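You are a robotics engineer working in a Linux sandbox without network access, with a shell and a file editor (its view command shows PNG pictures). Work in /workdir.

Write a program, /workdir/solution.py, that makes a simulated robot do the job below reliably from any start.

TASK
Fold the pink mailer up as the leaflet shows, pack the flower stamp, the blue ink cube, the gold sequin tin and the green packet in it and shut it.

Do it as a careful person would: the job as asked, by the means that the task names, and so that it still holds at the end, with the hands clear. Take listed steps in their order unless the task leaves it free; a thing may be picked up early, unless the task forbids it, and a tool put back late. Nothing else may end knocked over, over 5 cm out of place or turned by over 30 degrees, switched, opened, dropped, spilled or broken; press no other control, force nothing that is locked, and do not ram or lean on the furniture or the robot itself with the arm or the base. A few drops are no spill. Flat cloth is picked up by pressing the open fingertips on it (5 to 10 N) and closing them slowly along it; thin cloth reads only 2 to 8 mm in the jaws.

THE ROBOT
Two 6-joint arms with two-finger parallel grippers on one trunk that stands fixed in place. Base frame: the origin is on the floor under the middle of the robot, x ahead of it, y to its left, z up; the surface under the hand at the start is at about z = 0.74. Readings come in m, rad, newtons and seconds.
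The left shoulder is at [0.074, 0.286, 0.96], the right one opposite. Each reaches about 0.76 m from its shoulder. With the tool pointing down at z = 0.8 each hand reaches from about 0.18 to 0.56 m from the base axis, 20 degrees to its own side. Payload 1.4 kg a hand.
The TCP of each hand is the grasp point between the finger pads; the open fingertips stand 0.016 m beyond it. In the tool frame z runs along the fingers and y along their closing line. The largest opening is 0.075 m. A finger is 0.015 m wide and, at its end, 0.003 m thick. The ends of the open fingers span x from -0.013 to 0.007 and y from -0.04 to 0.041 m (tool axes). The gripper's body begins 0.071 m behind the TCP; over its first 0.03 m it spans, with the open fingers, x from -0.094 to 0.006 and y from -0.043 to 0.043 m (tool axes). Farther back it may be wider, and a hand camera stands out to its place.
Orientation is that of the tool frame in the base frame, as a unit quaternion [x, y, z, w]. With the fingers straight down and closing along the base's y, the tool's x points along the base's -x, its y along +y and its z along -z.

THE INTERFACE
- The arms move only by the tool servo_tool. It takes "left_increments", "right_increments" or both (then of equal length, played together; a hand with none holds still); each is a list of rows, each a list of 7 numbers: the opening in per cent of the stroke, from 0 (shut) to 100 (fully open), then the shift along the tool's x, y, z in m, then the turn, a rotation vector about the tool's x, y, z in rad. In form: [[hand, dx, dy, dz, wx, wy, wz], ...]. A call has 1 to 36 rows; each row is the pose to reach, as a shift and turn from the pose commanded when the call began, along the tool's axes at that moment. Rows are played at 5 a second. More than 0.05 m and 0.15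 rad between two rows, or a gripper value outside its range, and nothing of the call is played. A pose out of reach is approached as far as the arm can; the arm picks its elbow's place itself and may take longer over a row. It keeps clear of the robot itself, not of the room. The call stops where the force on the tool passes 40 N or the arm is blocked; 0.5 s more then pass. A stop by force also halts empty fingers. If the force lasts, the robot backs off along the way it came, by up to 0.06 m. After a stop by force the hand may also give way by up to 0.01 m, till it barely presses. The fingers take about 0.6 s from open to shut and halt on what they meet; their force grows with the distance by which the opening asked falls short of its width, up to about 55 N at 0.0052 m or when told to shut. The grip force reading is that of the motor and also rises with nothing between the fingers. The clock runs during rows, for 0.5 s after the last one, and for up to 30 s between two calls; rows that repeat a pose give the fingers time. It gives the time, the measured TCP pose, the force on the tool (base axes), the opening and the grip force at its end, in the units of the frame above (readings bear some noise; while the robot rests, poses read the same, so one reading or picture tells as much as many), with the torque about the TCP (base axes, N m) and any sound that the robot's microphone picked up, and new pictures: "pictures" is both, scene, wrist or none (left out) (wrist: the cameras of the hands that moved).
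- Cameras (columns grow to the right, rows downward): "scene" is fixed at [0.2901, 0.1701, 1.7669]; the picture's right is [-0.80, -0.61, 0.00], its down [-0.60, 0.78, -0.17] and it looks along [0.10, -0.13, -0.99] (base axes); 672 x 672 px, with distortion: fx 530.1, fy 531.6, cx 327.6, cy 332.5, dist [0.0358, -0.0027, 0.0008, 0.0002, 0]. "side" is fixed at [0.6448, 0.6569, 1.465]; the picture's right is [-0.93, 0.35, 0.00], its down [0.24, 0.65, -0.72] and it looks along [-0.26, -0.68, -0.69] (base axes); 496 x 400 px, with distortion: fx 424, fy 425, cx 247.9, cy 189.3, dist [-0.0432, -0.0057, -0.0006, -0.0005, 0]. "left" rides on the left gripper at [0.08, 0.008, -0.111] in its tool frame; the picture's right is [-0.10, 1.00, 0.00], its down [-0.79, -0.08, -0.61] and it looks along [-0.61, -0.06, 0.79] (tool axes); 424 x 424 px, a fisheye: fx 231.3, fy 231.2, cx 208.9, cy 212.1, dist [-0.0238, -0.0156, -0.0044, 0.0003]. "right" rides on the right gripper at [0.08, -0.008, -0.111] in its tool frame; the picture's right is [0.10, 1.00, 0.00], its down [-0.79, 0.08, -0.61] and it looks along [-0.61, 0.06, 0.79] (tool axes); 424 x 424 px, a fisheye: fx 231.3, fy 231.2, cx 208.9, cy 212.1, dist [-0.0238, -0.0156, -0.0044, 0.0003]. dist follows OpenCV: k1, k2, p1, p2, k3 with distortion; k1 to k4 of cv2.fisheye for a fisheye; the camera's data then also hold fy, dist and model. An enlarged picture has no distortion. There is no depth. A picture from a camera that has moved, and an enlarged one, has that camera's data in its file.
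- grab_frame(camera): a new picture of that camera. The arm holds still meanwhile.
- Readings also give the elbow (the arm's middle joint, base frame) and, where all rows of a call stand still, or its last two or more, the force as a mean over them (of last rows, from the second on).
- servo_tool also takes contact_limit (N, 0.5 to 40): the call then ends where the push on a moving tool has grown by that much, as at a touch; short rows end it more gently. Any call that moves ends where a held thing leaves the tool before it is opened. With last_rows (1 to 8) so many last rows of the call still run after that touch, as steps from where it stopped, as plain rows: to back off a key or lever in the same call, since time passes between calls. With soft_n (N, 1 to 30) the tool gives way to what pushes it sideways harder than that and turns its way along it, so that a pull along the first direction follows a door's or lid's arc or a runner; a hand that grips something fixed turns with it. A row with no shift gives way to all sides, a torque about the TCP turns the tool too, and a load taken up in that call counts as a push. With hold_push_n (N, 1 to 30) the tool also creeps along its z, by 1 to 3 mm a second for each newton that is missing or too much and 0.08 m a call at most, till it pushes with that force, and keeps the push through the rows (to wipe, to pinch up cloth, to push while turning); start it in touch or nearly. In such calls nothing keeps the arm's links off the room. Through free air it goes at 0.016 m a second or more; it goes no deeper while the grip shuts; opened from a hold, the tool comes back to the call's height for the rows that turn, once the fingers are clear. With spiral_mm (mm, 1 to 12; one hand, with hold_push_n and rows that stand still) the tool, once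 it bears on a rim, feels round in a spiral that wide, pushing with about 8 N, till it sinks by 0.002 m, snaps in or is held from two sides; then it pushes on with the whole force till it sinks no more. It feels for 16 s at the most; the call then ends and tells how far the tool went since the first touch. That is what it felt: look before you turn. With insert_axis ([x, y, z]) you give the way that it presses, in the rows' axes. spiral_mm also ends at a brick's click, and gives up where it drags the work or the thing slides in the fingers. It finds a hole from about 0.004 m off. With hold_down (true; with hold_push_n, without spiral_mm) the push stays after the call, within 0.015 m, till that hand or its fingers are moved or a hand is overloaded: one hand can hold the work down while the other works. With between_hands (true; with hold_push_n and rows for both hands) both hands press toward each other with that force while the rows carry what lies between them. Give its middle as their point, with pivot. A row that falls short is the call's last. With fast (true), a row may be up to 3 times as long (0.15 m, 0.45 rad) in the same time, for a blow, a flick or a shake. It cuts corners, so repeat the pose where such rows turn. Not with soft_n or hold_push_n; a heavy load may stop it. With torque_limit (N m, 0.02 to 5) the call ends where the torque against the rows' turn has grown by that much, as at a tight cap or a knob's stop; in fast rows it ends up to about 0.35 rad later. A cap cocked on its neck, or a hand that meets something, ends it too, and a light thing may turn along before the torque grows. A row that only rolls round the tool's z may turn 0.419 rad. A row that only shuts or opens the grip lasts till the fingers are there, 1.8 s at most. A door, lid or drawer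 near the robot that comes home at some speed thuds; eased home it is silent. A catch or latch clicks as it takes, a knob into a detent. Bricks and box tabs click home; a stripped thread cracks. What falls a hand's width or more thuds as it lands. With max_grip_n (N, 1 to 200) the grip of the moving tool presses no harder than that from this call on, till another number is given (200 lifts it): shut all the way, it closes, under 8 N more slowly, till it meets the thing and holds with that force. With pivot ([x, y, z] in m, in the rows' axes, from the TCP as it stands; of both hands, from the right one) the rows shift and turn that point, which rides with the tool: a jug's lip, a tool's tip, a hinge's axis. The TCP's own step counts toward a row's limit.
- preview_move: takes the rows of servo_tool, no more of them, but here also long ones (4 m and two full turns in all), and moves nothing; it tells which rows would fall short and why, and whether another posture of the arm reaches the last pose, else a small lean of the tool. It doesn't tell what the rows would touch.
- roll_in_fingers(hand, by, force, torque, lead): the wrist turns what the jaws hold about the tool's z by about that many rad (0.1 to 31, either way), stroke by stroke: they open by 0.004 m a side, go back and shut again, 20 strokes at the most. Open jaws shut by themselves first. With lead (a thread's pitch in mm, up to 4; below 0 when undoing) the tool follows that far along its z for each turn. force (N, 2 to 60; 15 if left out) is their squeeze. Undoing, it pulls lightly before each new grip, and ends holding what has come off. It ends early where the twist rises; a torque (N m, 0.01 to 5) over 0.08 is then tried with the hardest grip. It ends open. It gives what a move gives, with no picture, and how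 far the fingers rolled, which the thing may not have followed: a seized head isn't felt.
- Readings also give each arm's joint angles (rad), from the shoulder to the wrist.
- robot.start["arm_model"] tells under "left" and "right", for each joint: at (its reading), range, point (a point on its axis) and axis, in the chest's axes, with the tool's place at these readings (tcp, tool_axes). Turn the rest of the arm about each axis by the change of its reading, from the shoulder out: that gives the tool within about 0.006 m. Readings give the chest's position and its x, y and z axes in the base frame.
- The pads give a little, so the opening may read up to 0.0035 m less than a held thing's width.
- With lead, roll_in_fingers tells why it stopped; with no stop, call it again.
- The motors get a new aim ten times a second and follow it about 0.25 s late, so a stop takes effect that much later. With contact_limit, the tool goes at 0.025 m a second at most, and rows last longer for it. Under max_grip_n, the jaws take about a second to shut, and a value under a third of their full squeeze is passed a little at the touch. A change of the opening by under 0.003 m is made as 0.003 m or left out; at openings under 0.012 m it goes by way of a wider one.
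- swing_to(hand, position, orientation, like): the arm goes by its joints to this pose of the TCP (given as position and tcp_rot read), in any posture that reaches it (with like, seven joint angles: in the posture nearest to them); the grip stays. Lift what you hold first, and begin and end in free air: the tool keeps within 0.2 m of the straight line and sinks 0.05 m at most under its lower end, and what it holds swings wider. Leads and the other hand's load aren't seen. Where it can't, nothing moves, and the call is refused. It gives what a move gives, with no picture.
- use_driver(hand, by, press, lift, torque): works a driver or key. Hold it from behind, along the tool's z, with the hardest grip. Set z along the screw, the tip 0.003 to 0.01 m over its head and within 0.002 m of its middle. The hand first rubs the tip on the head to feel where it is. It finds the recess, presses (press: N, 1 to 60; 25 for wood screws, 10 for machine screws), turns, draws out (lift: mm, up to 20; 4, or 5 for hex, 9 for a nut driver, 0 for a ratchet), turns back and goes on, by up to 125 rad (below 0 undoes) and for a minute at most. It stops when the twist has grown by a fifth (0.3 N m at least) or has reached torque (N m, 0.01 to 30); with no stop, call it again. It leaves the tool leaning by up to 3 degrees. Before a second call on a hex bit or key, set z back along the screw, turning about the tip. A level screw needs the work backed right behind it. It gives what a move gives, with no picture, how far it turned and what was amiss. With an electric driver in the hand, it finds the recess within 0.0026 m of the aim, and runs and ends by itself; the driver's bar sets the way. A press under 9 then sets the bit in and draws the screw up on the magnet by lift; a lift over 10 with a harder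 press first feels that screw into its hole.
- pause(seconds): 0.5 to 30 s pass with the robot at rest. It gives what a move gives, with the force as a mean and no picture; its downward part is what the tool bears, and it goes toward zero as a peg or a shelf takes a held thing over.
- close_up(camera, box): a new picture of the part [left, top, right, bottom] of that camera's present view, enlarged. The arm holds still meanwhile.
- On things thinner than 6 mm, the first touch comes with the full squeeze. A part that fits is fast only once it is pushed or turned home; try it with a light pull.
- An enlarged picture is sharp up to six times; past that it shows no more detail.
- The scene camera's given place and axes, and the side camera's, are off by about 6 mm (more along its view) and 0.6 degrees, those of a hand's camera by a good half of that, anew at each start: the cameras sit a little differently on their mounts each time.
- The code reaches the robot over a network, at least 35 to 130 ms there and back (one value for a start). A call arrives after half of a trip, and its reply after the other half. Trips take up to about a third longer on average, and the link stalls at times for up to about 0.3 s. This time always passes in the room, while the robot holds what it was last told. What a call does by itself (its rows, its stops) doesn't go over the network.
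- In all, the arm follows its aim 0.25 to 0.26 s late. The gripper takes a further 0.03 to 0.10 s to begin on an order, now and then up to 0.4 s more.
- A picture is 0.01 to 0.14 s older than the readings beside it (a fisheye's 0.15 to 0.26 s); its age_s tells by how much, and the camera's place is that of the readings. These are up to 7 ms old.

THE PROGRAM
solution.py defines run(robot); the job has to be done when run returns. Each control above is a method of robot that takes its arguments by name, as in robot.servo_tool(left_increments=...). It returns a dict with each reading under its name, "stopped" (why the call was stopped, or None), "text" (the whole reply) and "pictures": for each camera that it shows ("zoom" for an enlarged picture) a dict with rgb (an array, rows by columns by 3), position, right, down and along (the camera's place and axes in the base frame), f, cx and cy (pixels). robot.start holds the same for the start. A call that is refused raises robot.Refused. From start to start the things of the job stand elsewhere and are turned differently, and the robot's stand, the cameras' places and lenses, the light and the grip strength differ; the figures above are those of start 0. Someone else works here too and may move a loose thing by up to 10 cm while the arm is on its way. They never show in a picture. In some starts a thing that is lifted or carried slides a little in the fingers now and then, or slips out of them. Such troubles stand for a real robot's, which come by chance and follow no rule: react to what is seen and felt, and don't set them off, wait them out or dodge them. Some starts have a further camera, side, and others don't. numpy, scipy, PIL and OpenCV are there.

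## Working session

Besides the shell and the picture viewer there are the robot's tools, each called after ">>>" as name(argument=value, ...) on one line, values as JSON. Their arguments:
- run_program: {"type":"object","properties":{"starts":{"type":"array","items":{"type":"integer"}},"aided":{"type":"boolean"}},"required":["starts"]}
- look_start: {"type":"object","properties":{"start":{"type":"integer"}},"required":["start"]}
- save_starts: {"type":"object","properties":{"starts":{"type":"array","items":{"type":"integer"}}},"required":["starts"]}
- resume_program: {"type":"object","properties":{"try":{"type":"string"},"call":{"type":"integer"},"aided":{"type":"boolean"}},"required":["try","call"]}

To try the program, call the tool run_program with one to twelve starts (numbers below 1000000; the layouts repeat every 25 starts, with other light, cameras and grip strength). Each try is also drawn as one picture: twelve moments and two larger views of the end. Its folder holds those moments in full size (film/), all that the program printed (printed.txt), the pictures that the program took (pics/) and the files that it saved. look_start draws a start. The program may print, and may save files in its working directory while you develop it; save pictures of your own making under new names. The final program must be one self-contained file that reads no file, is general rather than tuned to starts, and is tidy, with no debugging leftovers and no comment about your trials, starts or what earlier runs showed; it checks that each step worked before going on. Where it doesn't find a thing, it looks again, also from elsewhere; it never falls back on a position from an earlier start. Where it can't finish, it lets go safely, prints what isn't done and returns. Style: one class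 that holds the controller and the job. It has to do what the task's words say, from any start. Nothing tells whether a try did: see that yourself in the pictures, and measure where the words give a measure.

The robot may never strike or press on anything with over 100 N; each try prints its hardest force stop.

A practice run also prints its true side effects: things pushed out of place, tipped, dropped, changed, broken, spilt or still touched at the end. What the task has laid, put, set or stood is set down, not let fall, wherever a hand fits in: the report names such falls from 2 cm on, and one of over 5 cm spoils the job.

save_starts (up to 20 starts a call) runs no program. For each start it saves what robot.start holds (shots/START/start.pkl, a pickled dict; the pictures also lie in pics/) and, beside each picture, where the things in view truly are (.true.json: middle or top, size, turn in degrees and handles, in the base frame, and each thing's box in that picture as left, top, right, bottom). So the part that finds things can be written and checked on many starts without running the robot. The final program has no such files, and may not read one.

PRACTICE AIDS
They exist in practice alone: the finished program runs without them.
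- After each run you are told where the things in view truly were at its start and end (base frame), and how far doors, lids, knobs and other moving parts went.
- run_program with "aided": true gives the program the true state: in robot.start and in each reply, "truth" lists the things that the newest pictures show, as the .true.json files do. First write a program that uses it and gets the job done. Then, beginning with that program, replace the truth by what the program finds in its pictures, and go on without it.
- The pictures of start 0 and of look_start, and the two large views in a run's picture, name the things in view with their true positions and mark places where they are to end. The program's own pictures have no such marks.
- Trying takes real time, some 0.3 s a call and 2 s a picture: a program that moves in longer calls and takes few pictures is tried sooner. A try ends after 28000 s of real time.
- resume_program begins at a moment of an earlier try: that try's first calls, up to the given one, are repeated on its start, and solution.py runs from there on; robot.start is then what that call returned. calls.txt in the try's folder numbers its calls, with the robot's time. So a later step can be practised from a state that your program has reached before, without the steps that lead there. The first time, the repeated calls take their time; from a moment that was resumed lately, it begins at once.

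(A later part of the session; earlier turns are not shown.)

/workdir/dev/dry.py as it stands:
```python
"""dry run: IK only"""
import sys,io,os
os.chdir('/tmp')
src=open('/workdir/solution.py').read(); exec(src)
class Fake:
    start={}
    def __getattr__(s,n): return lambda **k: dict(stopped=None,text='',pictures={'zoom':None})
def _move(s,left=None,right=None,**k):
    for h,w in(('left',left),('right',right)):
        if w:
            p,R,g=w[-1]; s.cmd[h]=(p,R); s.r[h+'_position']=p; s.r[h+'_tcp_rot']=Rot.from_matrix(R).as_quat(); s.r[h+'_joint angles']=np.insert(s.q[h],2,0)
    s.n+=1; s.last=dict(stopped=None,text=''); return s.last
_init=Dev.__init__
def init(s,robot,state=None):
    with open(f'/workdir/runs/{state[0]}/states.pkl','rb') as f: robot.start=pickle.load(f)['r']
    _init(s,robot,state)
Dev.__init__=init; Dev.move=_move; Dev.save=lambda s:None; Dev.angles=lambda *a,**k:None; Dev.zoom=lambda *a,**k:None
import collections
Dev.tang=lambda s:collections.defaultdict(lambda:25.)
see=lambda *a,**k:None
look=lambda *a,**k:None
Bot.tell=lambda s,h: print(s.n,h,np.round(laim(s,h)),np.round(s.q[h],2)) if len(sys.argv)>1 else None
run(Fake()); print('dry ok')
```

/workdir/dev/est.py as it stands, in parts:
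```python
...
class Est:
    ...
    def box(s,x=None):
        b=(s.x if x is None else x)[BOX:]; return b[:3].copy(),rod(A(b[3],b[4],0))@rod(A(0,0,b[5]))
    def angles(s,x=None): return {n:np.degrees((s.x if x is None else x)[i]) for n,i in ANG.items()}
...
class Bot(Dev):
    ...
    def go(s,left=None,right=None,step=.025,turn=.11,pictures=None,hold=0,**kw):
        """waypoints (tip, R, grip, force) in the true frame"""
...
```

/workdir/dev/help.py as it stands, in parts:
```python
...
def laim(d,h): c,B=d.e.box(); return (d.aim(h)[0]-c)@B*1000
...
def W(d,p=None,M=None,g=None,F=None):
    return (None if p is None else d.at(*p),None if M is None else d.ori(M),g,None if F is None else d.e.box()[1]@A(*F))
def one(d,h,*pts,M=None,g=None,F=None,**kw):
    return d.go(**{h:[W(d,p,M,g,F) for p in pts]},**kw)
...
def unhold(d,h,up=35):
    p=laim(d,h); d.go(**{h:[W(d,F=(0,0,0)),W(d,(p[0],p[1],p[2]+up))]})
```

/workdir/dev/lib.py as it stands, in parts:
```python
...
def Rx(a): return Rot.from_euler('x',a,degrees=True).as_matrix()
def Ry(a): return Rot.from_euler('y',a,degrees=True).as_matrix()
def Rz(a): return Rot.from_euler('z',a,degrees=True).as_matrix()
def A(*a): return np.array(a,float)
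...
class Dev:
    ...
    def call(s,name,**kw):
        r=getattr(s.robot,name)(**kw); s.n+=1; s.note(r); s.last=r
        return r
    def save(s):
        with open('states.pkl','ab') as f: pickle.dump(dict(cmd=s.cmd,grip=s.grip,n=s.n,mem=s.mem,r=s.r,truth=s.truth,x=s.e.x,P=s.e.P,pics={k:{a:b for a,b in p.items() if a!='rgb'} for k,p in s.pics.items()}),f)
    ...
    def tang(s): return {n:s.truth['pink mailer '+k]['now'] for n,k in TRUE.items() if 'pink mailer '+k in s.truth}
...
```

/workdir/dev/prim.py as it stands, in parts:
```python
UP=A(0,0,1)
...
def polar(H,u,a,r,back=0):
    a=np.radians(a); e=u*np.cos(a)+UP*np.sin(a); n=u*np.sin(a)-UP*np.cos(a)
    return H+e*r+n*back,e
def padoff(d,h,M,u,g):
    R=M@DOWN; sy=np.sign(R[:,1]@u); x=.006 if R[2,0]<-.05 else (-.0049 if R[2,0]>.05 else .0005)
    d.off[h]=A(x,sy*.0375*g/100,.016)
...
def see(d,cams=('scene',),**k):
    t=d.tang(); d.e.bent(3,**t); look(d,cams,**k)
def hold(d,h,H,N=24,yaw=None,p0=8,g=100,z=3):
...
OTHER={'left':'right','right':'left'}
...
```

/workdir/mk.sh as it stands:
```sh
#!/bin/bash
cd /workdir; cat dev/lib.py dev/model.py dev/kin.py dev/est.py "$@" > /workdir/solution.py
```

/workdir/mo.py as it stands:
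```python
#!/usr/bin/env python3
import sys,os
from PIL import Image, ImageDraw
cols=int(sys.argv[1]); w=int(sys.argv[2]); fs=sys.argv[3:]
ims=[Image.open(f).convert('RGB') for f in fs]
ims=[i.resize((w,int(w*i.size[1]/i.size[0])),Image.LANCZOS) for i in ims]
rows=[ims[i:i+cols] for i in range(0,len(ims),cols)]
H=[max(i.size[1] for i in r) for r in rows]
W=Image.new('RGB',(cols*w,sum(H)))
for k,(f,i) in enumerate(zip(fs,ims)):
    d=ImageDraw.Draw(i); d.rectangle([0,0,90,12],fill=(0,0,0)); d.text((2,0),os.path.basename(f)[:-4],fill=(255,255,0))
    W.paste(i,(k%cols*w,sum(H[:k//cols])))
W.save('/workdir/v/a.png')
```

```bash
cd /workdir; cat >> dev/prim.py <<'E'
def strut(d,h,H,u,L,M,N,top,O,g=55,lead=3,dz=2.5,down=6,step=.004):
    padoff(d,h,M,u,g); E=H+u*L; o=OTHER[h]; F0=d.force[o]@d.e.box()[1]
    one(d,h,E+u*5+UP*30,M=M,g=g); one(d,h,E+u*5+UP*8)
    one(d,h,E+u*4-UP*dz,step=.005,hold=1)
    ts=(.25,.5,.75,1)
    d.go(**{h:[W(d,E+u*4*(1-t)-UP*dz,F=-u*N*t-UP*down*t) for t in ts],o:[W(d,F=F0+u*N*.4*t) for t in ts]},hold=1,pictures='wrist'); d.angles(O)
    w=[]
    for a in range(5,top+1,5):
        p,e=polar(H,u,a,L,1.5); w.append(W(d,p+UP*lead,F=-e*N-UP*down*max(0,1-a/10)))
    d.go(**{h:w[:2]},step=step,pictures='wrist'); d.angles(O)
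    d.go(**{h:w[2:5]},step=step,pictures='wrist'); d.angles(O)
    d.go(**{h:w[5:]},step=step,pictures='wrist'); d.angles(O)
    p,e=polar(H,u,top-15,L+12)
    d.go(**{h:[W(d,p,F=(0,0,0)),W(d,p+u*20)],o:[W(d,F=F0)]},step=.015,pictures='wrist',hold=1); d.angles(O)
E
cat > dev/e23.py <<'E'
def run(robot):
    d=Bot(robot,('037_start12',49)); O='front back lid wingL'; h='right'
    H=A(-61.5,-38,1.5)
    strut(d,h,H,-X,62.8,Rx(24)@Ry(-6)@Rz(90),10,60,O)
    d.save()
E
./mk.sh dev/help.py dev/prim.py dev/e23.py; python3 dev/dry.py | tail -8
```

```text
dry ok
```

>>> resume_program(try="037_start12", call=49, aided=true)

```text
start 12: the program ran to its end; ended at 123 s after 8 calls; force stops 0; side effects: swap box is still touched; picture: runs/038_start12/film.png
truly, at the start (base frame, m): pink mailer middle [0.445, 0.045, 0.741], turned -89.0 degrees; flower stamp middle [0.395, -0.292, 0.757], turned -95.0 degrees; pink mailer inside top [0.449, 0.045, 0.743], turned -89.0 degrees; blue ink cube middle [0.467, -0.305, 0.757], turned -109.0 degrees; gold sequin tin middle [0.54, -0.319, 0.757], turned -101.0 degrees; green packet middle [0.611, -0.332, 0.757], turned -97.0 degrees; pink mailer front wall middle [0.353, 0.043, 0.741], turned to 0.0 degrees (shut 90.0, open 0.0); pink mailer right front ear middle [0.357, -0.08, 0.741], turned to -0.0 degrees (shut 90.0, open 0.0); pink mailer left front ear middle [0.351, 0.165, 0.741], turned to -0.0 degrees (shut 90.0, open 0.0); pink mailer right outer wall middle [0.449, -0.085, 0.741], turned to 0.0 degrees (shut 90.0, open 0.0); pink mailer left outer wall middle [0.442, 0.175, 0.741], turned to 0.0 degrees (shut 90.0, open 0.0); swap goods board middle [0.503, -0.312, 0.744], turned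 -101.0 degrees; pink mailer right inner wall middle [0.45, -0.154, 0.741], turned to 0.0 degrees (shut 90.0, open 0.0); pink mailer right wall top middle [0.449, -0.12, 0.741], turned to 0.0 degrees (shut 90.0, open 0.0); pink mailer left wall top middle [0.441, 0.21, 0.741], turned to 0.0 degrees (shut 90.0, open 0.0); pink mailer left inner wall middle [0.441, 0.244, 0.741], turned to 0.0 degrees (shut 90.0, open 0.0)
truly, at the end (base frame, m): pink mailer middle [0.399, 0.122, 0.741], turned -85.0 degrees; flower stamp middle [0.395, -0.292, 0.757], turned -95.0 degrees; pink mailer inside top [0.403, 0.122, 0.743], turned -85.0 degrees; blue ink cube middle [0.467, -0.305, 0.757], turned -109.0 degrees; gold sequin tin middle [0.54, -0.319, 0.757], turned -101.0 degrees; green packet middle [0.611, -0.332, 0.757], turned -97.0 degrees; pink mailer back wall middle [0.492, 0.129, 0.741], turned to 0.0 degrees (shut 90.0, open 0.0); pink mailer front wall middle [0.307, 0.114, 0.742], turned to 0.0 degrees (shut 90.0, open 0.0); pink mailer right front ear middle [0.318, -0.008, 0.742], turned to 0.0 degrees (shut 90.0, open 0.0); pink mailer left outer wall middle [0.389, 0.251, 0.742], turned to 0.0 degrees (shut 90.0, open 0.0); pink mailer left back ear middle [0.481, 0.251, 0.742], turned to 0.2 degrees (shut 90.0, open 0.0); pink mailer right outer wall middle [0.41, -0.008, 0.742], turned to 0.0 degrees (shut 90.0, open 0.0); pink mailer right back ear middle [0.501, 0.007, 0.742], turned to 0.3 degrees (shut 90.0, open 0.0); pink mailer left wall top middle [0.386, 0.286, 0.742], turned to 0.0 degrees (shut 90.0, open 0.0); pink mailer left front ear middle [0.298, 0.236, 0.742], turned to 0.0 degrees (shut 90.0, open 0.0); pink mailer lid middle [0.583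, 0.136, 0.742], turned to 0.1 degrees (shut 90.0, open 0.0)
truly, parts that move: pink mailer front wall turns from 90 (shut) to 0 (open) degrees: 0 at the start, 0 to 10.1 on the way, 0 at the end; pink mailer right front ear turns from 90 (shut) to 0 (open) degrees: -0 at the start, -0 to -0 on the way, 0 at the end; pink mailer left front ear turns from 90 (shut) to 0 (open) degrees: -0 at the start, -0 to -0 on the way, 0 at the end; pink mailer right outer wall turns from 90 (shut) to 0 (open) degrees: 0 at the start, 0 to 0 on the way, 0 at the end; pink mailer left outer wall turns from 90 (shut) to 0 (open) degrees: 0 at the start, 0 to 0 on the way, 0 at the end; pink mailer right inner wall turns from 90 (shut) to 0 (open) degrees: 0 at the start, 0 to 0.1 on the way, 0.1 at the end; pink mailer right wall top turns from 90 (shut) to 0 (open) degrees: 0 at the start, 0 to 0.1 on the way, 0.1 at the end; pink mailer left wall top turns from 90 (shut) to 0 (open) degrees: 0 at the start, 0 to 0 on the way, 0 at the end
#50 t=111.0 r tip=[-128.9  -35.8   29.2] err=[ 0.4  2.2 -2.3] rot=0.5 F=[0.4 0.5 0.2] gap=41.2
#51 t=111.8 r tip=[-130.1  -36.2    6.7] err=[-0.8  1.8 -2.8] rot=0.3 F=[ 0.7 -0.6  1.7] gap=41.2
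#52 t=113.2 r tip=[-129.6  -37.1   -0.1] err=[-1.3  0.9  0.9] rot=0.2 F=[-0.7 -1.7  8.8] gap=41.2
#53 t=114.8 l tip=[ 8.5  8.5 -6.4] err=[-11.5   3.5  -9.4] rot=1.8 F=[11.7  2.5 29.3] gap=74.2
#53 t=114.8 r tip=[-118.1  -39.     0.4] err=[ 6.2 -1.   1.4] rot=0.6 F=[-10.3  -2.1   8.4] gap=42.0
   ang: front=0.8 back=0.0 lid=0.1* wingL=99.0* | [0.4, 0.122, 0.741] 5.0 0
#54 t=116.4 r tip=[-116.5  -37.5   13.5] err=[ 7.1  0.5 -0.4] rot=0.9 F=[-9.  -0.8 -1.9] gap=42.0
   ang: front=10.1 back=0.0 lid=0.1* wingL=99.0* | [0.4, 0.122, 0.741] 5.0 0
#55 t=118.2 r tip=[-89.3 -35.7  28. ] err=[29.7  2.3 -1.7] rot=6.6 F=[-3.5  0.3 -0.5] gap=40.9
   ang: front=0.0 back=0.0 lid=0.1* wingL=99.0* | [0.4, 0.122, 0.741] 5.0 0
#56 t=121.5 r tip=[-91.7 -44.5  46.2] err=[  2.5  -6.5 -11.9] rot=2.0 F=[-4.9  1.8 -0.6] gap=40.9
   ang: front=0.0 back=0.0 lid=0.1* wingL=99.0* | [0.399, 0.122, 0.741] 5.0 0
#57 t=123.3 l tip=[11.3  8.4 -4. ] err=[-8.6  3.4 -7. ] rot=1.7 F=[ 3.6  2.5 26.9] gap=74.2
#57 t=123.3 r tip=[-134.8  -39.3   50.4] err=[-0.4 -1.3 -3.9] rot=0.4 F=[ 0.7 -0.3 -0.5] gap=41.2
   ang: front=0.0 back=0.0 lid=0.1 wingL=99.0* | [0.399, 0.122, 0.741] 5.0 0
```

```bash
cd /workdir; sed -i 's/Rz(90),10,60,O)/Rz(90),15,60,O)/' dev/e23.py; ./mk.sh dev/help.py dev/prim.py dev/e23.py
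```

```text
(no output)
```

>>> resume_program(try="037_start12", call=49, aided=true)

```text
start 12: the program ran to its end; ended at 119 s after 8 calls; force stops 0; side effects: swap box is still touched; swap box front is still touched; picture: runs/039_start12/film.png
truly, at the start (base frame, m): pink mailer middle [0.445, 0.045, 0.741], turned -89.0 degrees; flower stamp middle [0.395, -0.292, 0.757], turned -95.0 degrees; pink mailer inside top [0.449, 0.045, 0.743], turned -89.0 degrees; blue ink cube middle [0.467, -0.305, 0.757], turned -109.0 degrees; gold sequin tin middle [0.54, -0.319, 0.757], turned -101.0 degrees; green packet middle [0.611, -0.332, 0.757], turned -97.0 degrees; pink mailer front wall middle [0.353, 0.043, 0.741], turned to 0.0 degrees (shut 90.0, open 0.0); pink mailer right front ear middle [0.357, -0.08, 0.741], turned to -0.0 degrees (shut 90.0, open 0.0); pink mailer left front ear middle [0.351, 0.165, 0.741], turned to -0.0 degrees (shut 90.0, open 0.0); pink mailer right outer wall middle [0.449, -0.085, 0.741], turned to 0.0 degrees (shut 90.0, open 0.0); pink mailer left outer wall middle [0.442, 0.175, 0.741], turned to 0.0 degrees (shut 90.0, open 0.0); swap goods board middle [0.503, -0.312, 0.744], turned -101.0 degrees; pink mailer right inner wall middle [0.45, -0.154, 0.741], turned to 0.0 degrees (shut 90.0, open 0.0); pink mailer right wall top middle [0.449, -0.12, 0.741], turned to 0.0 degrees (shut 90.0, open 0.0); pink mailer left wall top middle [0.441, 0.21, 0.741], turned to 0.0 degrees (shut 90.0, open 0.0); pink mailer left inner wall middle [0.441, 0.244, 0.741], turned to 0.0 degrees (shut 90.0, open 0.0)
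truly, at the end (base frame, m): pink mailer middle [0.399, 0.122, 0.741], turned -85.0 degrees; flower stamp middle [0.395, -0.292, 0.757], turned -95.0 degrees; pink mailer inside top [0.403, 0.122, 0.743], turned -85.0 degrees; blue ink cube middle [0.467, -0.305, 0.757], turned -109.0 degrees; gold sequin tin middle [0.54, -0.319, 0.757], turned -101.0 degrees; green packet middle [0.611, -0.332, 0.757], turned -97.0 degrees; pink mailer front wall middle [0.307, 0.114, 0.742], turned to 0.7 degrees (shut 90.0, open 0.0); pink mailer back wall middle [0.492, 0.129, 0.741], turned to 0.0 degrees (shut 90.0, open 0.0); pink mailer right front ear middle [0.318, -0.008, 0.742], turned to 0.0 degrees (shut 90.0, open 0.0); pink mailer left outer wall middle [0.389, 0.251, 0.742], turned to 0.0 degrees (shut 90.0, open 0.0); pink mailer left back ear middle [0.481, 0.251, 0.742], turned to 0.2 degrees (shut 90.0, open 0.0); pink mailer right outer wall middle [0.41, -0.008, 0.742], turned to 0.1 degrees (shut 90.0, open 0.0); pink mailer right back ear middle [0.5, 0.007, 0.742], turned to 0.3 degrees (shut 90.0, open 0.0); pink mailer left wall top middle [0.386, 0.286, 0.742], turned to 0.0 degrees (shut 90.0, open 0.0); pink mailer left front ear middle [0.298, 0.236, 0.742], turned to -0.0 degrees (shut 90.0, open 0.0); pink mailer right wall top middle [0.412, -0.043, 0.742], turned to 0.1 degrees (shut 90.0, open 0.0)
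truly, parts that move: pink mailer front wall turns from 90 (shut) to 0 (open) degrees: 0 at the start, 0 to 0.8 on the way, 0.7 at the end; pink mailer right front ear turns from 90 (shut) to 0 (open) degrees: -0 at the start, -0 to -0 on the way, 0 at the end; pink mailer left front ear turns from 90 (shut) to 0 (open) degrees: -0 at the start, -0 to -0 on the way, -0 at the end; pink mailer right outer wall turns from 90 (shut) to 0 (open) degrees: 0 at the start, 0 to 0.1 on the way, 0.1 at the end; pink mailer left outer wall turns from 90 (shut) to 0 (open) degrees: 0 at the start, 0 to 0 on the way, 0 at the end; pink mailer right inner wall turns from 90 (shut) to 0 (open) degrees: 0 at the start, 0 to 0.1 on the way, 0.1 at the end; pink mailer right wall top turns from 90 (shut) to 0 (open) degrees: 0 at the start, 0 to 0.1 on the way, 0.1 at the end; pink mailer left wall top turns from 90 (shut) to 0 (open) degrees: 0 at the start, 0 to 0 on the way, 0 at the end
#50 t=111.0 r tip=[-128.9  -35.8   29.2] err=[ 0.4  2.2 -2.3] rot=0.5 F=[0.4 0.5 0.2] gap=41.2
#51 t=111.8 r tip=[-130.1  -36.2    6.7] err=[-0.8  1.8 -2.8] rot=0.3 F=[ 0.7 -0.6  1.7] gap=41.2
#52 t=113.2 r tip=[-129.8  -37.2   -0.2] err=[-1.5  0.8  0.8] rot=0.3 F=[-0.7 -1.7  9.4] gap=41.2
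#53 t=115.6 l tip=[ 6.8  8.  -6.9] err=[-13.2   3.   -9.9] rot=2.1 F=[11.4  3.3 29.9] gap=73.9
#53 t=115.6 r tip=[-115.7  -38.4    1.2] err=[ 8.6 -0.4  2.2] rot=1.0 F=[-14.9  -1.1   7.4] gap=42.3
   ang: front=0.7 back=0.0 lid=0.1* wingL=99.0* | [0.399, 0.122, 0.741] 5.0 0
RESYNC ['right hand out of reach, approached as far as the arm can: row 1 (row 1: the arm would meet the other arm; short by 0.003 m and 0.0 rad)']
#54 t=116.4 r tip=[-115.7  -38.3    1.5] err=[-0.3 -0.5 -0.2] rot=0.1 F=[-14.5   0.2   6.6] gap=42.3
   ang: front=0.7 back=0.0 lid=0.1* wingL=99.0* | [0.399, 0.122, 0.741] 5.0 0
RESYNC ['right hand out of reach, approached as far as the arm can: row 1 (row 1: the arm would meet the other arm; short by 0.015 m and 0.052 rad)']
#55 t=117.2 r tip=[-115.7  -38.2    1.4] err=[-0.3 -0.4 -0.3] rot=0.1 F=[-14.8   0.5   6.2] gap=42.3
   ang: front=0.7 back=0.0 lid=0.1* wingL=99.0* | [0.399, 0.122, 0.741] 5.0 0
RESYNC ['right hand out of reach, approached as far as the arm can: row 1 (row 1: the arm would meet the other arm; short by 0.008 m and 0.035 rad)']
#56 t=118.0 r tip=[-115.7  -38.2    1.4] err=[-0.3 -0.4 -0.3] rot=0.1 F=[-14.4   0.5   6.3] gap=42.3
   ang: front=0.7 back=0.0 lid=0.1* wingL=99.0* | [0.399, 0.122, 0.741] 5.0 0
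RESYNC ['right hand out of reach, approached as far as the arm can: row 1 (row 1: the arm would meet the other arm; short by 0.012 m and 0.0 rad)']
#57 t=118.7 l tip=[ 8.6  8.3 -5.9] err=[ 0.3 -0.6  0.3] rot=0.2 F=[ 7.6  2.6 25.5] gap=74.2
RESYNC ['right hand out of reach, approached as far as the arm can: row 1 (row 1: the arm would meet the other arm; short by 0.012 m and 0.0 rad)']
#57 t=118.7 r tip=[-115.5  -38.     1.9] err=[-0.1 -0.1  0.3] rot=0.0 F=[-14.6  -1.6   3.4] gap=42.3
   ang: front=0.7 back=0.0 lid=0.1* wingL=99.0* | [0.399, 0.122, 0.741] 5.0 0
```

```bash
cd /workdir; cat > dev/e24.py <<'E'
def run(robot):
    d=Bot(robot,('033_start12',45)); O='front back lid wingL outerL outerR'
    d.go(left=[W(d,(190,110,110),Ry(-14),45)])
    d.off['right']=A(.006,0,.016); h='right'; H=(-95,-15); M=Rx(25)@Rz(90)
    d.go(right=[W(d,(*H,40),M,50),W(d,(*H,11))]); d.go(right=[W(d,(*H,3)),W(d,F=(0,0,-12))],step=.005)
    h='left'; d.off[h]=A(0,0,.008)
    one(d,h,(192,81,80),(192,83,30)); one(d,h,(192,85,30),g=0,hold=8,max_grip_n=8); d.angles(O); print(d.r['left_grasp_force'])
    def at(a,b): return W(d,A(-61.5,85,1.5)+Ry(-a)@(A(123,0,0)+Ry(-b)@A(130.5,0,28.5)),Ry(-14-(a+b)*.45))
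    def leg(p,q,**k):
        d.go(left=[at(*(A(*p)+(A(*q)-A(*p))*t)) for t in np.linspace(0,1,7)[1:]],step=.02,**k); d.angles(O)
    leg((0,0),(30,15),pictures='wrist'); leg((30,15),(68,15),pictures='both'); d.call('pause',seconds=2)
    leg((68,15),(25,40),pictures='wrist'); leg((25,40),(3,65),pictures='wrist'); leg((3,65),(3,98),pictures='both'); d.call('pause',seconds=2)
    leg((3,98),(3,50)); 
    unhold(d,'right'); d.go(left=[W(d,g=60)],hold=2,pictures='both',max_grip_n=200); d.angles(O)
    d.save()
E
./mk.sh dev/help.py dev/prim.py dev/e24.py; python3 dev/dry.py v| tail -18
```

```text
46 left [190. 110. 110.] [0.12 1.1  0.58 1.2  1.67 0.22]
47 right [-95. -15.  11.] [ 0.97  0.79  1.61  0.4   1.29 -0.67]
48 right [-95. -15.   3.] [ 0.97  0.81  1.61  0.38  1.29 -0.67]
49 left [192.  83.  30.] [0.18 1.16 0.82 0.9  1.68 0.27]
50 left [192.  85.  30.] [0.17 1.15 0.83 0.9  1.68 0.27]
0.1
51 left [117.  85. 175.] [0.25 0.35 1.7  0.5  1.8  0.3 ]
52 left [-28.  85. 249.] [ 0.52 -0.4   2.28  0.43  2.07  0.44]
54 left [ 79.  85. 184.] [0.31 0.12 2.04 0.25 1.88 0.32]
55 left [ 84.  85. 140.] [0.31 0.2  2.15 0.03 1.88 0.31]
56 left [  8.  85. 131.] [ 0.48 -0.06  2.69 -0.47  2.09  0.34]
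58 left [117.  85. 129.] [0.26 0.37 1.89 0.22 1.82 0.3 ]
59 right [-95. -15.  38.] [ 0.97  0.73  1.58  0.48  1.29 -0.67]
60 left [117.  85. 129.] [0.26 0.37 1.89 0.22 1.82 0.3 ]
dry ok
```

>>> resume_program(try="033_start12", call=45, aided=true)

```text
start 12: the program ran to its end; ended at 134 s after 15 calls; force stops 0; side effects: none; picture: runs/040_start12/film.png
truly, at the start (base frame, m): pink mailer middle [0.445, 0.045, 0.741], turned -89.0 degrees; flower stamp middle [0.395, -0.292, 0.757], turned -95.0 degrees; pink mailer inside top [0.449, 0.045, 0.743], turned -89.0 degrees; blue ink cube middle [0.467, -0.305, 0.757], turned -109.0 degrees; gold sequin tin middle [0.54, -0.319, 0.757], turned -101.0 degrees; green packet middle [0.611, -0.332, 0.757], turned -97.0 degrees; pink mailer front wall middle [0.353, 0.043, 0.741], turned to 0.0 degrees (shut 90.0, open 0.0); pink mailer right front ear middle [0.357, -0.08, 0.741], turned to -0.0 degrees (shut 90.0, open 0.0); pink mailer left front ear middle [0.351, 0.165, 0.741], turned to -0.0 degrees (shut 90.0, open 0.0); pink mailer right outer wall middle [0.449, -0.085, 0.741], turned to 0.0 degrees (shut 90.0, open 0.0); pink mailer left outer wall middle [0.442, 0.175, 0.741], turned to 0.0 degrees (shut 90.0, open 0.0); swap goods board middle [0.503, -0.312, 0.744], turned -101.0 degrees; pink mailer right inner wall middle [0.45, -0.154, 0.741], turned to 0.0 degrees (shut 90.0, open 0.0); pink mailer right wall top middle [0.449, -0.12, 0.741], turned to 0.0 degrees (shut 90.0, open 0.0); pink mailer left wall top middle [0.441, 0.21, 0.741], turned to 0.0 degrees (shut 90.0, open 0.0); pink mailer left inner wall middle [0.441, 0.244, 0.741], turned to 0.0 degrees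 (shut 90.0, open 0.0)
truly, at the end (base frame, m): pink mailer middle [0.402, 0.122, 0.742], turned -86.0 degrees; flower stamp middle [0.395, -0.292, 0.757], turned -95.0 degrees; pink mailer inside top [0.406, 0.122, 0.744], turned -86.0 degrees; blue ink cube middle [0.467, -0.305, 0.757], turned -109.0 degrees; gold sequin tin middle [0.54, -0.319, 0.757], turned -101.0 degrees; green packet middle [0.611, -0.332, 0.757], turned -97.0 degrees; pink mailer front wall middle [0.313, 0.115, 0.756], turned to 27.8 degrees (shut 90.0, open 0.0); pink mailer left lid wing middle [0.56, 0.22, 0.793], turned to 90.8 degrees (shut 90.0, open 0.0); pink mailer right front ear middle [0.322, -0.007, 0.755], turned to 0.1 degrees (shut 90.0, open 0.0); pink mailer left back ear middle [0.485, 0.25, 0.742], turned to 0.1 degrees (shut 90.0, open 0.0); pink mailer left front ear middle [0.305, 0.237, 0.755], turned to 0.0 degrees (shut 90.0, open 0.0); pink mailer lid middle [0.577, 0.134, 0.773], turned to 32.5 degrees (shut 90.0, open 0.0); pink mailer back wall middle [0.495, 0.128, 0.742], turned to -1.4 degrees (shut 90.0, open 0.0); pink mailer right outer wall middle [0.411, -0.008, 0.742], turned to 0.1 degrees (shut 90.0, open 0.0); pink mailer left outer wall middle [0.393, 0.251, 0.742], turned to 0.1 degrees (shut 90.0, open 0.0); pink mailer tuck flap middle [0.652, 0.139, 0.818], turned to -1.4 degrees (shut 90.0, open 0.0)
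truly, parts that move: pink mailer front wall turns from 90 (shut) to 0 (open) degrees: 0 at the start, 0 to 71.8 on the way, 27.8 at the end; pink mailer right front ear turns from 90 (shut) to 0 (open) degrees: -0 at the start, -0 to 0.1 on the way, 0.1 at the end; pink mailer left front ear turns from 90 (shut) to 0 (open) degrees: -0 at the start, -0 to -0 on the way, 0 at the end; pink mailer right outer wall turns from 90 (shut) to 0 (open) degrees: 0 at the start, 0 to 2.8 on the way, 0.1 at the end; pink mailer left outer wall turns from 90 (shut) to 0 (open) degrees: 0 at the start, 0 to 2.9 on the way, 0.1 at the end; pink mailer right inner wall turns from 90 (shut) to 0 (open) degrees: 0 at the start, 0 to 0.1 on the way, 0.1 at the end; pink mailer right wall top turns from 90 (shut) to 0 (open) degrees: 0 at the start, 0 to 0.1 on the way, 0.1 at the end; pink mailer left wall top turns from 90 (shut) to 0 (open) degrees: 0 at the start, 0 to 0 on the way, 0 at the end
#46 t=102.9 l tip=[191.  109.4 107.7] err=[ 1.  -0.6 -2.3] rot=0.2 F=[-3.7  0.5 -0.6] gap=35.0
#47 t=105.5 r tip=[-95.6 -13.5   9.9] err=[-0.6  1.5 -1.1] rot=0.3 F=[0.3 1.2 0.6] gap=37.0
#48 t=107.1 r tip=[-97.4 -16.8  -0.7] err=[-2.4 -1.8 -3.7] rot=0.5 F=[-0.7 -1.7 22.4] gap=37.0
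#49 t=108.7 l tip=[192.2  81.   29.6] err=[ 0.2 -2.  -0.4] rot=0.3 F=[ 1.1  0.3 -0.1] gap=35.0
#50 t=111.0 l tip=[191.9  86.   28.2] err=[-0.1  1.  -1.8] rot=0.4 F=[3.2 0.1 0.8] gap=2.2
   ang: front=0.1 back=-0.2 lid=0.2 outerL=0.0* wingL=90.8 outerR=0.0 | [0.4, 0.121, 0.742] 4.0 0
59.5
#51 t=114.0 l tip=[122.   86.2 174.5] err=[ 4.9  1.2 -0.9] rot=1.2 F=[ 2.3 -0.5 -1. ] gap=2.8
   ang: front=34.1 back=5.1 lid=-0.9 outerL=0.0* wingL=90.6 outerR=1.6 | [0.389, 0.121, 0.776] 4.0 34
#52 t=117.0 l tip=[-23.2  86.2 250. ] err=[4.6 1.2 1.5] rot=1.6 F=[2.2 0.6 1.2] gap=2.8
   ang: front=71.8 back=4.7 lid=-0.8 outerL=0.0* wingL=92.1 outerR=1.8 | [0.358, 0.118, 0.8] 4.0 72
#54 t=122.6 l tip=[ 87.1  85.5 189.7] err=[7.8 0.5 5.9] rot=2.9 F=[0.7 0.1 3. ] gap=2.8
   ang: front=36.1 back=9.6 lid=14.1 outerL=0.0* wingL=91.6 outerR=1.7 | [0.388, 0.121, 0.778] 4.0 36
#55 t=124.4 l tip=[103.7  84.8 154.9] err=[19.9 -0.2 15.3] rot=5.6 F=[4.7 1.5 4.2] gap=2.8
   ang: front=23.4 back=10.4 lid=29.8 outerL=0.0* wingL=91.6 outerR=2.3 | [0.395, 0.121, 0.766] 4.0 24
#56 t=126.2 l tip=[ 22.8  84.2 147.4] err=[14.3 -0.8 16.8] rot=5.5 F=[ 5.1 -0.6  3.7] gap=2.8
   ang: front=32.5 back=11.6 lid=74.0 outerL=2.8 wingL=92.6 outerR=2.3* | [0.39, 0.121, 0.775] 4.0 33
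#58 t=130.5 l tip=[110.   87.4 121.5] err=[-7.1  2.4 -7.9] rot=1.5 F=[-3.2  1.2  0.2] gap=2.8
   ang: front=15.0 back=1.5 lid=50.5 outerL=2.7 wingL=90.8 outerR=2.8 | [0.398, 0.121, 0.757] 4.0 15
#59 t=132.1 r tip=[-94.4 -11.8  33.6] err=[ 0.7  3.3 -4.4] rot=0.2 F=[-0.2 -0.9 -1.5] gap=37.0
#60 t=133.5 l tip=[113.9  85.9 123.5] err=[-3.2  0.9 -5.8] rot=0.8 F=[-1.3 -0.2  0.3] gap=44.8
   ang: front=27.8 back=-1.4 lid=32.5 outerL=0.1 wingL=90.8 outerR=0.1 | [0.402, 0.122, 0.742] 4.0 0
```

```bash
cd /workdir; cat >> dev/prim.py <<'E'
def over(d,h,H,u,a0,top,r0,r1,Mf,O,y=None,wait=2,back=3):
    """closed fingers push a flap from a0 to top"""
    def w(a,b=back):
        t=np.clip((a-a0)/(top-a0),0,1); return W(d,polar(H,u,a,r0+(r1-r0)*t,b)[0],Mf(t),0)
    d.go(**{h:[w(a) for a in np.linspace(a0,top,14)]},step=.012,pictures='both',hold=1); d.angles(O)
    if wait: d.call('pause',seconds=wait)
    return w
E
cat > dev/e25.py <<'E'
def run(robot):
    d=Bot(robot,('040_start12',53)); O='front back lid wingL outerL outerR'; h='left'
    def at(a,b,e=0): return W(d,A(-61.5,85,1.5)+Ry(-a)@(A(123,0,0)+Ry(-b)@A(130.5+e,0,28.5)),Ry(-14-(a+b)*.45))
    d.go(left=[at(a,8) for a in(60,50,40,30)],step=.03); unhold(d,'right',50)
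    d.go(left=[at(a,8) for a in(20,10,0)],right=[W(d,(-40,-60,70),Rz(25)@Ry(-28),100)],step=.02); d.angles(O)
    hold(d,'right',(-22,-45),yaw=25,p0=28); d.angles(O)
    d.go(left=[at(0,b,2) for b in range(10,96,10)]+[at(0,95,2)],step=.02,pictures='wrist'); d.angles(O)
    d.call('pause',seconds=2)
    d.go(left=[at(0,b) for b in(80,65,52)],step=.02); d.go(left=[W(d,g=50)],hold=2,max_grip_n=200); d.angles(O)
    p=laim(d,h); unhold(d,'right',50)
    d.go(left=[W(d,p+A(-35,0,45)),W(d,(90,190,150),Rx(-30)@Ry(-10),0)],right=[W(d,(-10,-185,70),Rz(60)@Ry(-28))],pictures='both'); d.angles(O)
    see(d,('left','right','scene'))
    hold(d,'right',(0,-190),yaw=80,p0=24)
    d.off[h]=A(0,0,.016); H=A(61.5,66,1.5); a0=d.tang()['back']-22
    Mf=lambda t:Rx(-50+28*np.clip((t-.5)*2,0,1))@Ry(-5)
    P=polar(H,X,a0,100)[0]
    one(d,h,P+A(0,70,10),M=Mf(0)); one(d,h,P,step=.012,pictures='wrist'); d.angles(O)
    def w(a): return W(d,polar(H,X,a,np.interp(a,(120,160),(100,56)),3)[0],Mf((a-a0)/(165-a0)))
    for lo,hi in((a0,60),(60,90),(90,130),(130,165)):
        d.go(left=[w(a) for a in np.linspace(lo,hi,5)[1:]],step=.015,pictures='both' if hi==165 else 'wrist'); d.angles(O)
    d.call('pause',seconds=2)
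    d.go(left=[w(a) for a in np.linspace(165,70,10)[1:]],step=.02); one(d,h,(100,170,110),pictures='both'); d.angles(O)
    d.save()
E
./mk.sh dev/help.py dev/prim.py dev/e25.py; python3 dev/dry.py v| tail -22
```

```text
63 left [ 22.  85. 131.] [ 0.44 -0.02  2.6  -0.38  2.04  0.34]
65 left [119.  85. 122.] [0.26 0.4  1.89 0.21 1.82 0.3 ]
66 left [119.  85. 122.] [0.26 0.4  1.89 0.21 1.82 0.3 ]
67 right [-22. -45.  53.] [0.89 0.73 1.55 0.41 1.73 0.3 ]
68 left [ 90. 190. 150.] [-0.23  0.63  1.39  1.    1.09 -0.05]
68 right [ -10. -185.   70.] [ 0.54  0.46  1.91  0.35  1.29 -0.57]
   posture right 0
69 right [   0. -190.   11.] [ 0.52  0.69  1.78  0.43  1.21 -0.95]
70 right [  -0. -190.    3.] [ 0.52  0.71  1.78  0.4   1.21 -0.95]
71 right [  -0. -190.    3.] [ 0.52  0.71  1.78  0.4   1.21 -0.95]
72 right [  -0. -190.    3.] [ 0.52  0.71  1.78  0.4   1.21 -0.95]
73 right [  -0. -190.    3.] [ 0.52  0.71  1.78  0.4   1.21 -0.95]
74 right [  -0. -190.    3.] [ 0.52  0.71  1.78  0.4   1.21 -0.95]
75 left [161. 136.  17.] [-0.2   1.32  0.78  1.05  0.75 -0.07]
76 left [161.  66.   7.] [-0.07  1.25  0.98  0.76  0.76  0.14]
77 left [114.  66.  87.] [-0.06  0.89  1.36  0.75  0.76  0.14]
78 left [ 65.  66. 102.] [-0.05  0.68  1.66  0.65  0.79  0.15]
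79 left [ 7. 66. 72.] [0.04 0.5  1.97 0.49 1.05 0.22]
80 left [ 8. 66. 19.] [0.14 0.6  1.97 0.39 1.27 0.29]
82 left [99. 66. 94.] [-0.06  0.82  1.46  0.72  0.76  0.14]
83 left [100. 170. 110.] [-0.29  0.92  1.19  1.15  0.76 -0.21]
dry ok
```

>>> resume_program(try="040_start12", call=53, aided=true)

```text
start 12: the program ran to its end; ended at 166 s after 24 calls; force stops 1, the hardest at 41 N; side effects: swap box right inner is still touched; swap box right dust is still touched; picture: runs/041_start12/film.png
truly, at the start (base frame, m): pink mailer middle [0.445, 0.045, 0.741], turned -89.0 degrees; flower stamp middle [0.395, -0.292, 0.757], turned -95.0 degrees; pink mailer inside top [0.449, 0.045, 0.743], turned -89.0 degrees; blue ink cube middle [0.467, -0.305, 0.757], turned -109.0 degrees; gold sequin tin middle [0.54, -0.319, 0.757], turned -101.0 degrees; green packet middle [0.611, -0.332, 0.757], turned -97.0 degrees; pink mailer front wall middle [0.353, 0.043, 0.741], turned to 0.0 degrees (shut 90.0, open 0.0); pink mailer right front ear middle [0.357, -0.08, 0.741], turned to -0.0 degrees (shut 90.0, open 0.0); pink mailer left front ear middle [0.351, 0.165, 0.741], turned to -0.0 degrees (shut 90.0, open 0.0); pink mailer right outer wall middle [0.449, -0.085, 0.741], turned to 0.0 degrees (shut 90.0, open 0.0); pink mailer left outer wall middle [0.442, 0.175, 0.741], turned to 0.0 degrees (shut 90.0, open 0.0); swap goods board middle [0.503, -0.312, 0.744], turned -101.0 degrees; pink mailer right inner wall middle [0.45, -0.154, 0.741], turned to 0.0 degrees (shut 90.0, open 0.0); pink mailer right wall top middle [0.449, -0.12, 0.741], turned to 0.0 degrees (shut 90.0, open 0.0); pink mailer left wall top middle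 [0.441, 0.21, 0.741], turned to 0.0 degrees (shut 90.0, open 0.0); pink mailer left inner wall middle [0.441, 0.244, 0.741], turned to 0.0 degrees (shut 90.0, open 0.0)
truly, at the end (base frame, m): pink mailer middle [0.388, 0.123, 0.742], turned -83.0 degrees; flower stamp middle [0.395, -0.292, 0.757], turned -95.0 degrees; pink mailer inside top [0.392, 0.124, 0.744], turned -83.0 degrees; blue ink cube middle [0.467, -0.305, 0.757], turned -109.0 degrees; gold sequin tin middle [0.54, -0.319, 0.757], turned -101.0 degrees; green packet middle [0.611, -0.332, 0.757], turned -97.0 degrees; pink mailer right inner wall middle [0.413, -0.074, 0.741], turned to 1.1 degrees (shut 90.0, open 0.0); pink mailer right wall top middle [0.409, -0.04, 0.742], turned to 0.5 degrees (shut 90.0, open 0.0); pink mailer right outer wall middle [0.404, -0.006, 0.742], turned to -2.0 degrees (shut 90.0, open 0.0); pink mailer right back ear middle [0.444, 0.007, 0.766], turned to -1.4 degrees (shut 90.0, open 0.0); pink mailer right front ear middle [0.316, -0.01, 0.758], turned to 0.1 degrees (shut 90.0, open 0.0); pink mailer right lid wing middle [0.384, 0.016, 0.84], turned to -31.8 degrees (shut 90.0, open 0.0); pink mailer left back ear middle [0.412, 0.25, 0.764], turned to -1.4 degrees (shut 90.0, open 0.0); pink mailer left wall top middle [0.366, 0.287, 0.741], turned to 0.0 degrees (shut 90.0, open 0.0); pink mailer left inner wall middle [0.362, 0.321, 0.742], turned to -0.0 degrees (shut 90.0, open 0.0); pink mailer left outer wall middle [0.371, 0.252, 0.741], turned to 0.5 degrees (shut 90.0, open 0.0)
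truly, parts that move: pink mailer front wall turns from 90 (shut) to 0 (open) degrees: 0 at the start, 0 to 71.8 on the way, 28.9 at the end; pink mailer right front ear turns from 90 (shut) to 0 (open) degrees: -0 at the start, -0 to 0.1 on the way, 0.1 at the end; pink mailer left front ear turns from 90 (shut) to 0 (open) degrees: -0 at the start, -0 to -0 on the way, 0 at the end; pink mailer right outer wall turns from 90 (shut) to 0 (open) degrees: 0 at the start, -2 to 2.1 on the way, -2 at the end; pink mailer left outer wall turns from 90 (shut) to 0 (open) degrees: 0 at the start, 0 to 0.5 on the way, 0.5 at the end; pink mailer right inner wall turns from 90 (shut) to 0 (open) degrees: 0 at the start, 0 to 1.3 on the way, 1.1 at the end; pink mailer right wall top turns from 90 (shut) to 0 (open) degrees: 0 at the start, -0.7 to 0.8 on the way, 0.5 at the end; pink mailer left wall top turns from 90 (shut) to 0 (open) degrees: 0 at the start, 0 to 0 on the way, 0 at the end
9] gap=2.8
#63 t=139.8 l tip=[117.3  86.3 118.7] err=[-2.1  1.3 -3.1] rot=0.3 F=[-0.6  0.2 -0.1] gap=37.8
   ang: front=28.9 back=41.9 lid=-0.1 outerL=0.0* wingL=90.5 outerR=0.6 | [0.4, 0.12, 0.741] 4.0 0
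#64 t=141.6 r tip=[-21.2 -46.4  51. ] err=[ 0.8 -1.3 -2. ] rot=0.3 F=[-0.5 -0.6 -1.4] gap=75.0
#65 t=144.2 l tip=[ 89.2 190.2 146.8] err=[-0.8  0.2 -3.2] rot=0.5 F=[-2.6 -0.2  0.4] gap=0.0
#65 t=144.2 r tip=[  -8.2 -184.8   66.9] err=[ 1.8  0.2 -3.1] rot=0.3 F=[-1.9  0.  -0.2] gap=75.0
   ang: front=28.9* back=41.9* lid=-0.1* outerL=0.0* wingL=90.5 outerR=0.6 | [0.4, 0.12, 0.741] 4.0 0
   look [(372, 325), (441, 239), (488, 354)] [0.3994 0.1197 0.74  ] 3.92
   posture right 0
#66 t=146.0 r tip=[   1.  -190.5    9.6] err=[ 1.  -0.5 -1.4] rot=0.4 F=[-0.3 -0.2  0.6] gap=75.0
#67 t=147.6 r tip=[  -1.7 -190.3    0.4] err=[-1.7 -0.3 -2.6] rot=0.4 F=[ 2.7 -0.3 17.3] gap=74.8
#68 t=148.4 r tip=[  -4.1 -191.5   -1.4] err=[-4.1 -1.5 -4.5] rot=0.5 F=[ 4.  -2.2 21.1] gap=74.8
#69 t=150.2 l tip=[155.4 137.7  40.6] err=[-0.1  1.7 -4.9] rot=0.4 F=[-2.1 -0.2  0.7] gap=0.0
#70 t=151.9 l tip=[154.6  65.5  31.2] err=[-1.  -0.5 -4.4] rot=0.3 F=[-0.1 -0.1 -0.1] gap=0.0
   ang: front=28.9* back=41.9 lid=-0.1 outerL=0.5* wingL=90.5 outerR=-0.1 | [0.4, 0.12, 0.742] 4.0 0
#71 t=153.9 l tip=[115.5  65.3  82.9] err=[ 1.4 -0.7 -3.7] rot=0.5 F=[ 3.3  0.4 -1.6] gap=0.0
   ang: front=28.9* back=65.0 lid=0.5 outerL=0.5* wingL=90.5 outerR=2.0 | [0.4, 0.12, 0.749] 4.0 3
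#72 t=155.3 l tip=[69.9 65.9 97.2] err=[ 5.4 -0.1 -4.3] rot=2.1 F=[ 3.6  0.7 -0.9] gap=0.0
   ang: front=28.9* back=88.5 lid=2.1 outerL=0.3 wingL=90.5 outerR=2.1 | [0.397, 0.12, 0.751] 5.0 4
#73 t=157.5 l tip=[21.  64.2 72.2] err=[14.4 -1.8  0.6] rot=3.5 F=[3.9 0.  2.2] gap=0.0
   ang: front=28.9* back=117.7 lid=0.1 outerL=0.3 wingL=90.5 outerR=-0.4 | [0.392, 0.121, 0.742] 6.0 0
STOPPED stopped in row 5 (left hand): the force on the tool passed its limit at 41 N (the readings are from after the stop); the commanded pose is now the measured one
RESYNC []
#74 t=159.2 l tip=[ 9.3 56.8 43.3] err=[ 0.1 -0.5  0.2] rot=0.1 F=[1.9 2.1 7.6] gap=0.0
   ang: front=28.9* back=138.9 lid=-3.6 outerL=0.0 wingL=90.5 outerR=0.0 | [0.391, 0.121, 0.741] 7.0 0
#76 t=164.4 l tip=[96.5 69.6 88.5] err=[-2.   3.6 -5.9] rot=2.2 F=[-2.3 -0.6 -0.5] gap=0.0
#77 t=166.0 l tip=[ 98.2 170.9 104.6] err=[-1.8  0.9 -5.4] rot=1.8 F=[1.  0.6 0.3] gap=0.0
   ang: front=28.9* back=133.9* lid=2.3* outerL=0.5 wingL=90.5 outerR=-2.0 | [0.388, 0.123, 0.742] 7.0 1
```

```bash
cd /workdir; head -12 runs/041*/printed.txt | cut -c1-140; ls runs/041*/pics/*.png | tr '\n' ' ' | sed 's/runs[^ ]*pics.//g'
```

```text
#54 t=121.8 l tip=[128.3  86.8 161.1] err=[-2.   1.8 -4.7] rot=0.7 F=[-1.4  1.6 -0.3] gap=2.8
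#55 t=123.4 r tip=[-96.4 -13.   48.9] err=[-1.4  2.  -4.1] rot=0.4 F=[ 1.9  0.8 -0.1] gap=37.0
#56 t=126.2 l tip=[184.   85.7  46.1] err=[-2.7  0.7 -1.8] rot=0.4 F=[-1.7 -0.7  1.1] gap=2.8
#56 t=126.2 r tip=[-39.7 -59.1  68.7] err=[ 0.3  0.9 -1.3] rot=0.2 F=[-1.4 -0.6  0.2] gap=75.0
   ang: front=28.9 back=4.4 lid=7.1 outerL=0.0* wingL=90.4 outerR=0.6 | [0.4, 0.12, 0.742] 4.0 0
   posture right 0
#57 t=127.3 r tip=[-20.4 -46.3  11.1] err=[ 1.6 -1.3  0.1] rot=0.3 F=[ 1.5  1.  -0.6] gap=75.0
#58 t=128.9 r tip=[-24.5 -46.7  -0.3] err=[-2.5 -1.7 -3.3] rot=0.4 F=[-1.4 -2.5 16. ] gap=74.8
#59 t=129.9 r tip=[-26.3 -47.8  -1.7] err=[-4.3 -2.8 -4.7] rot=0.7 F=[ 0.  -1.3 21.8] gap=74.8
   ang: front=28.9 back=4.7 lid=6.6 outerL=0.0* wingL=90.4 outerR=0.6 | [0.4, 0.12, 0.741] 4.0 0
#60 t=134.1 l tip=[ 22.   84.6 129.2] err=[ 0.4 -0.4 -1.8] rot=0.6 F=[ 4.6 -1.2 -3.9] gap=2.8
   ang: front=28.9 back=92.0 lid=0.9 outerL=0.0* wingL=90.9 outerR=0.6 | [0.4, 0.12, 0.742] 4.0 0
085_left.png 091_left.png 091_right.png 091_scene.png 096_left.png 098_left.png 099_left.png 100_left.png 101_left.png 101_scene.png 104_left.png 104_scene.png 
```

```bash
cd /workdir; P=runs/041_start12/pics; python3 mo.py 3 470 $P/091_scene.png $P/101_scene.png $P/104_scene.png $P/099_left.png $P/100_left.png $P/101_left.png; ls runs/041_start12/film
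```

```text
00_94s.png
01_99s.png
02_106s.png
03_114s.png
04_122s.png
05_129s.png
06_137s.png
07_144s.png
08_152s.png
09_159s.png
10_166s.png
11_166s.png
```

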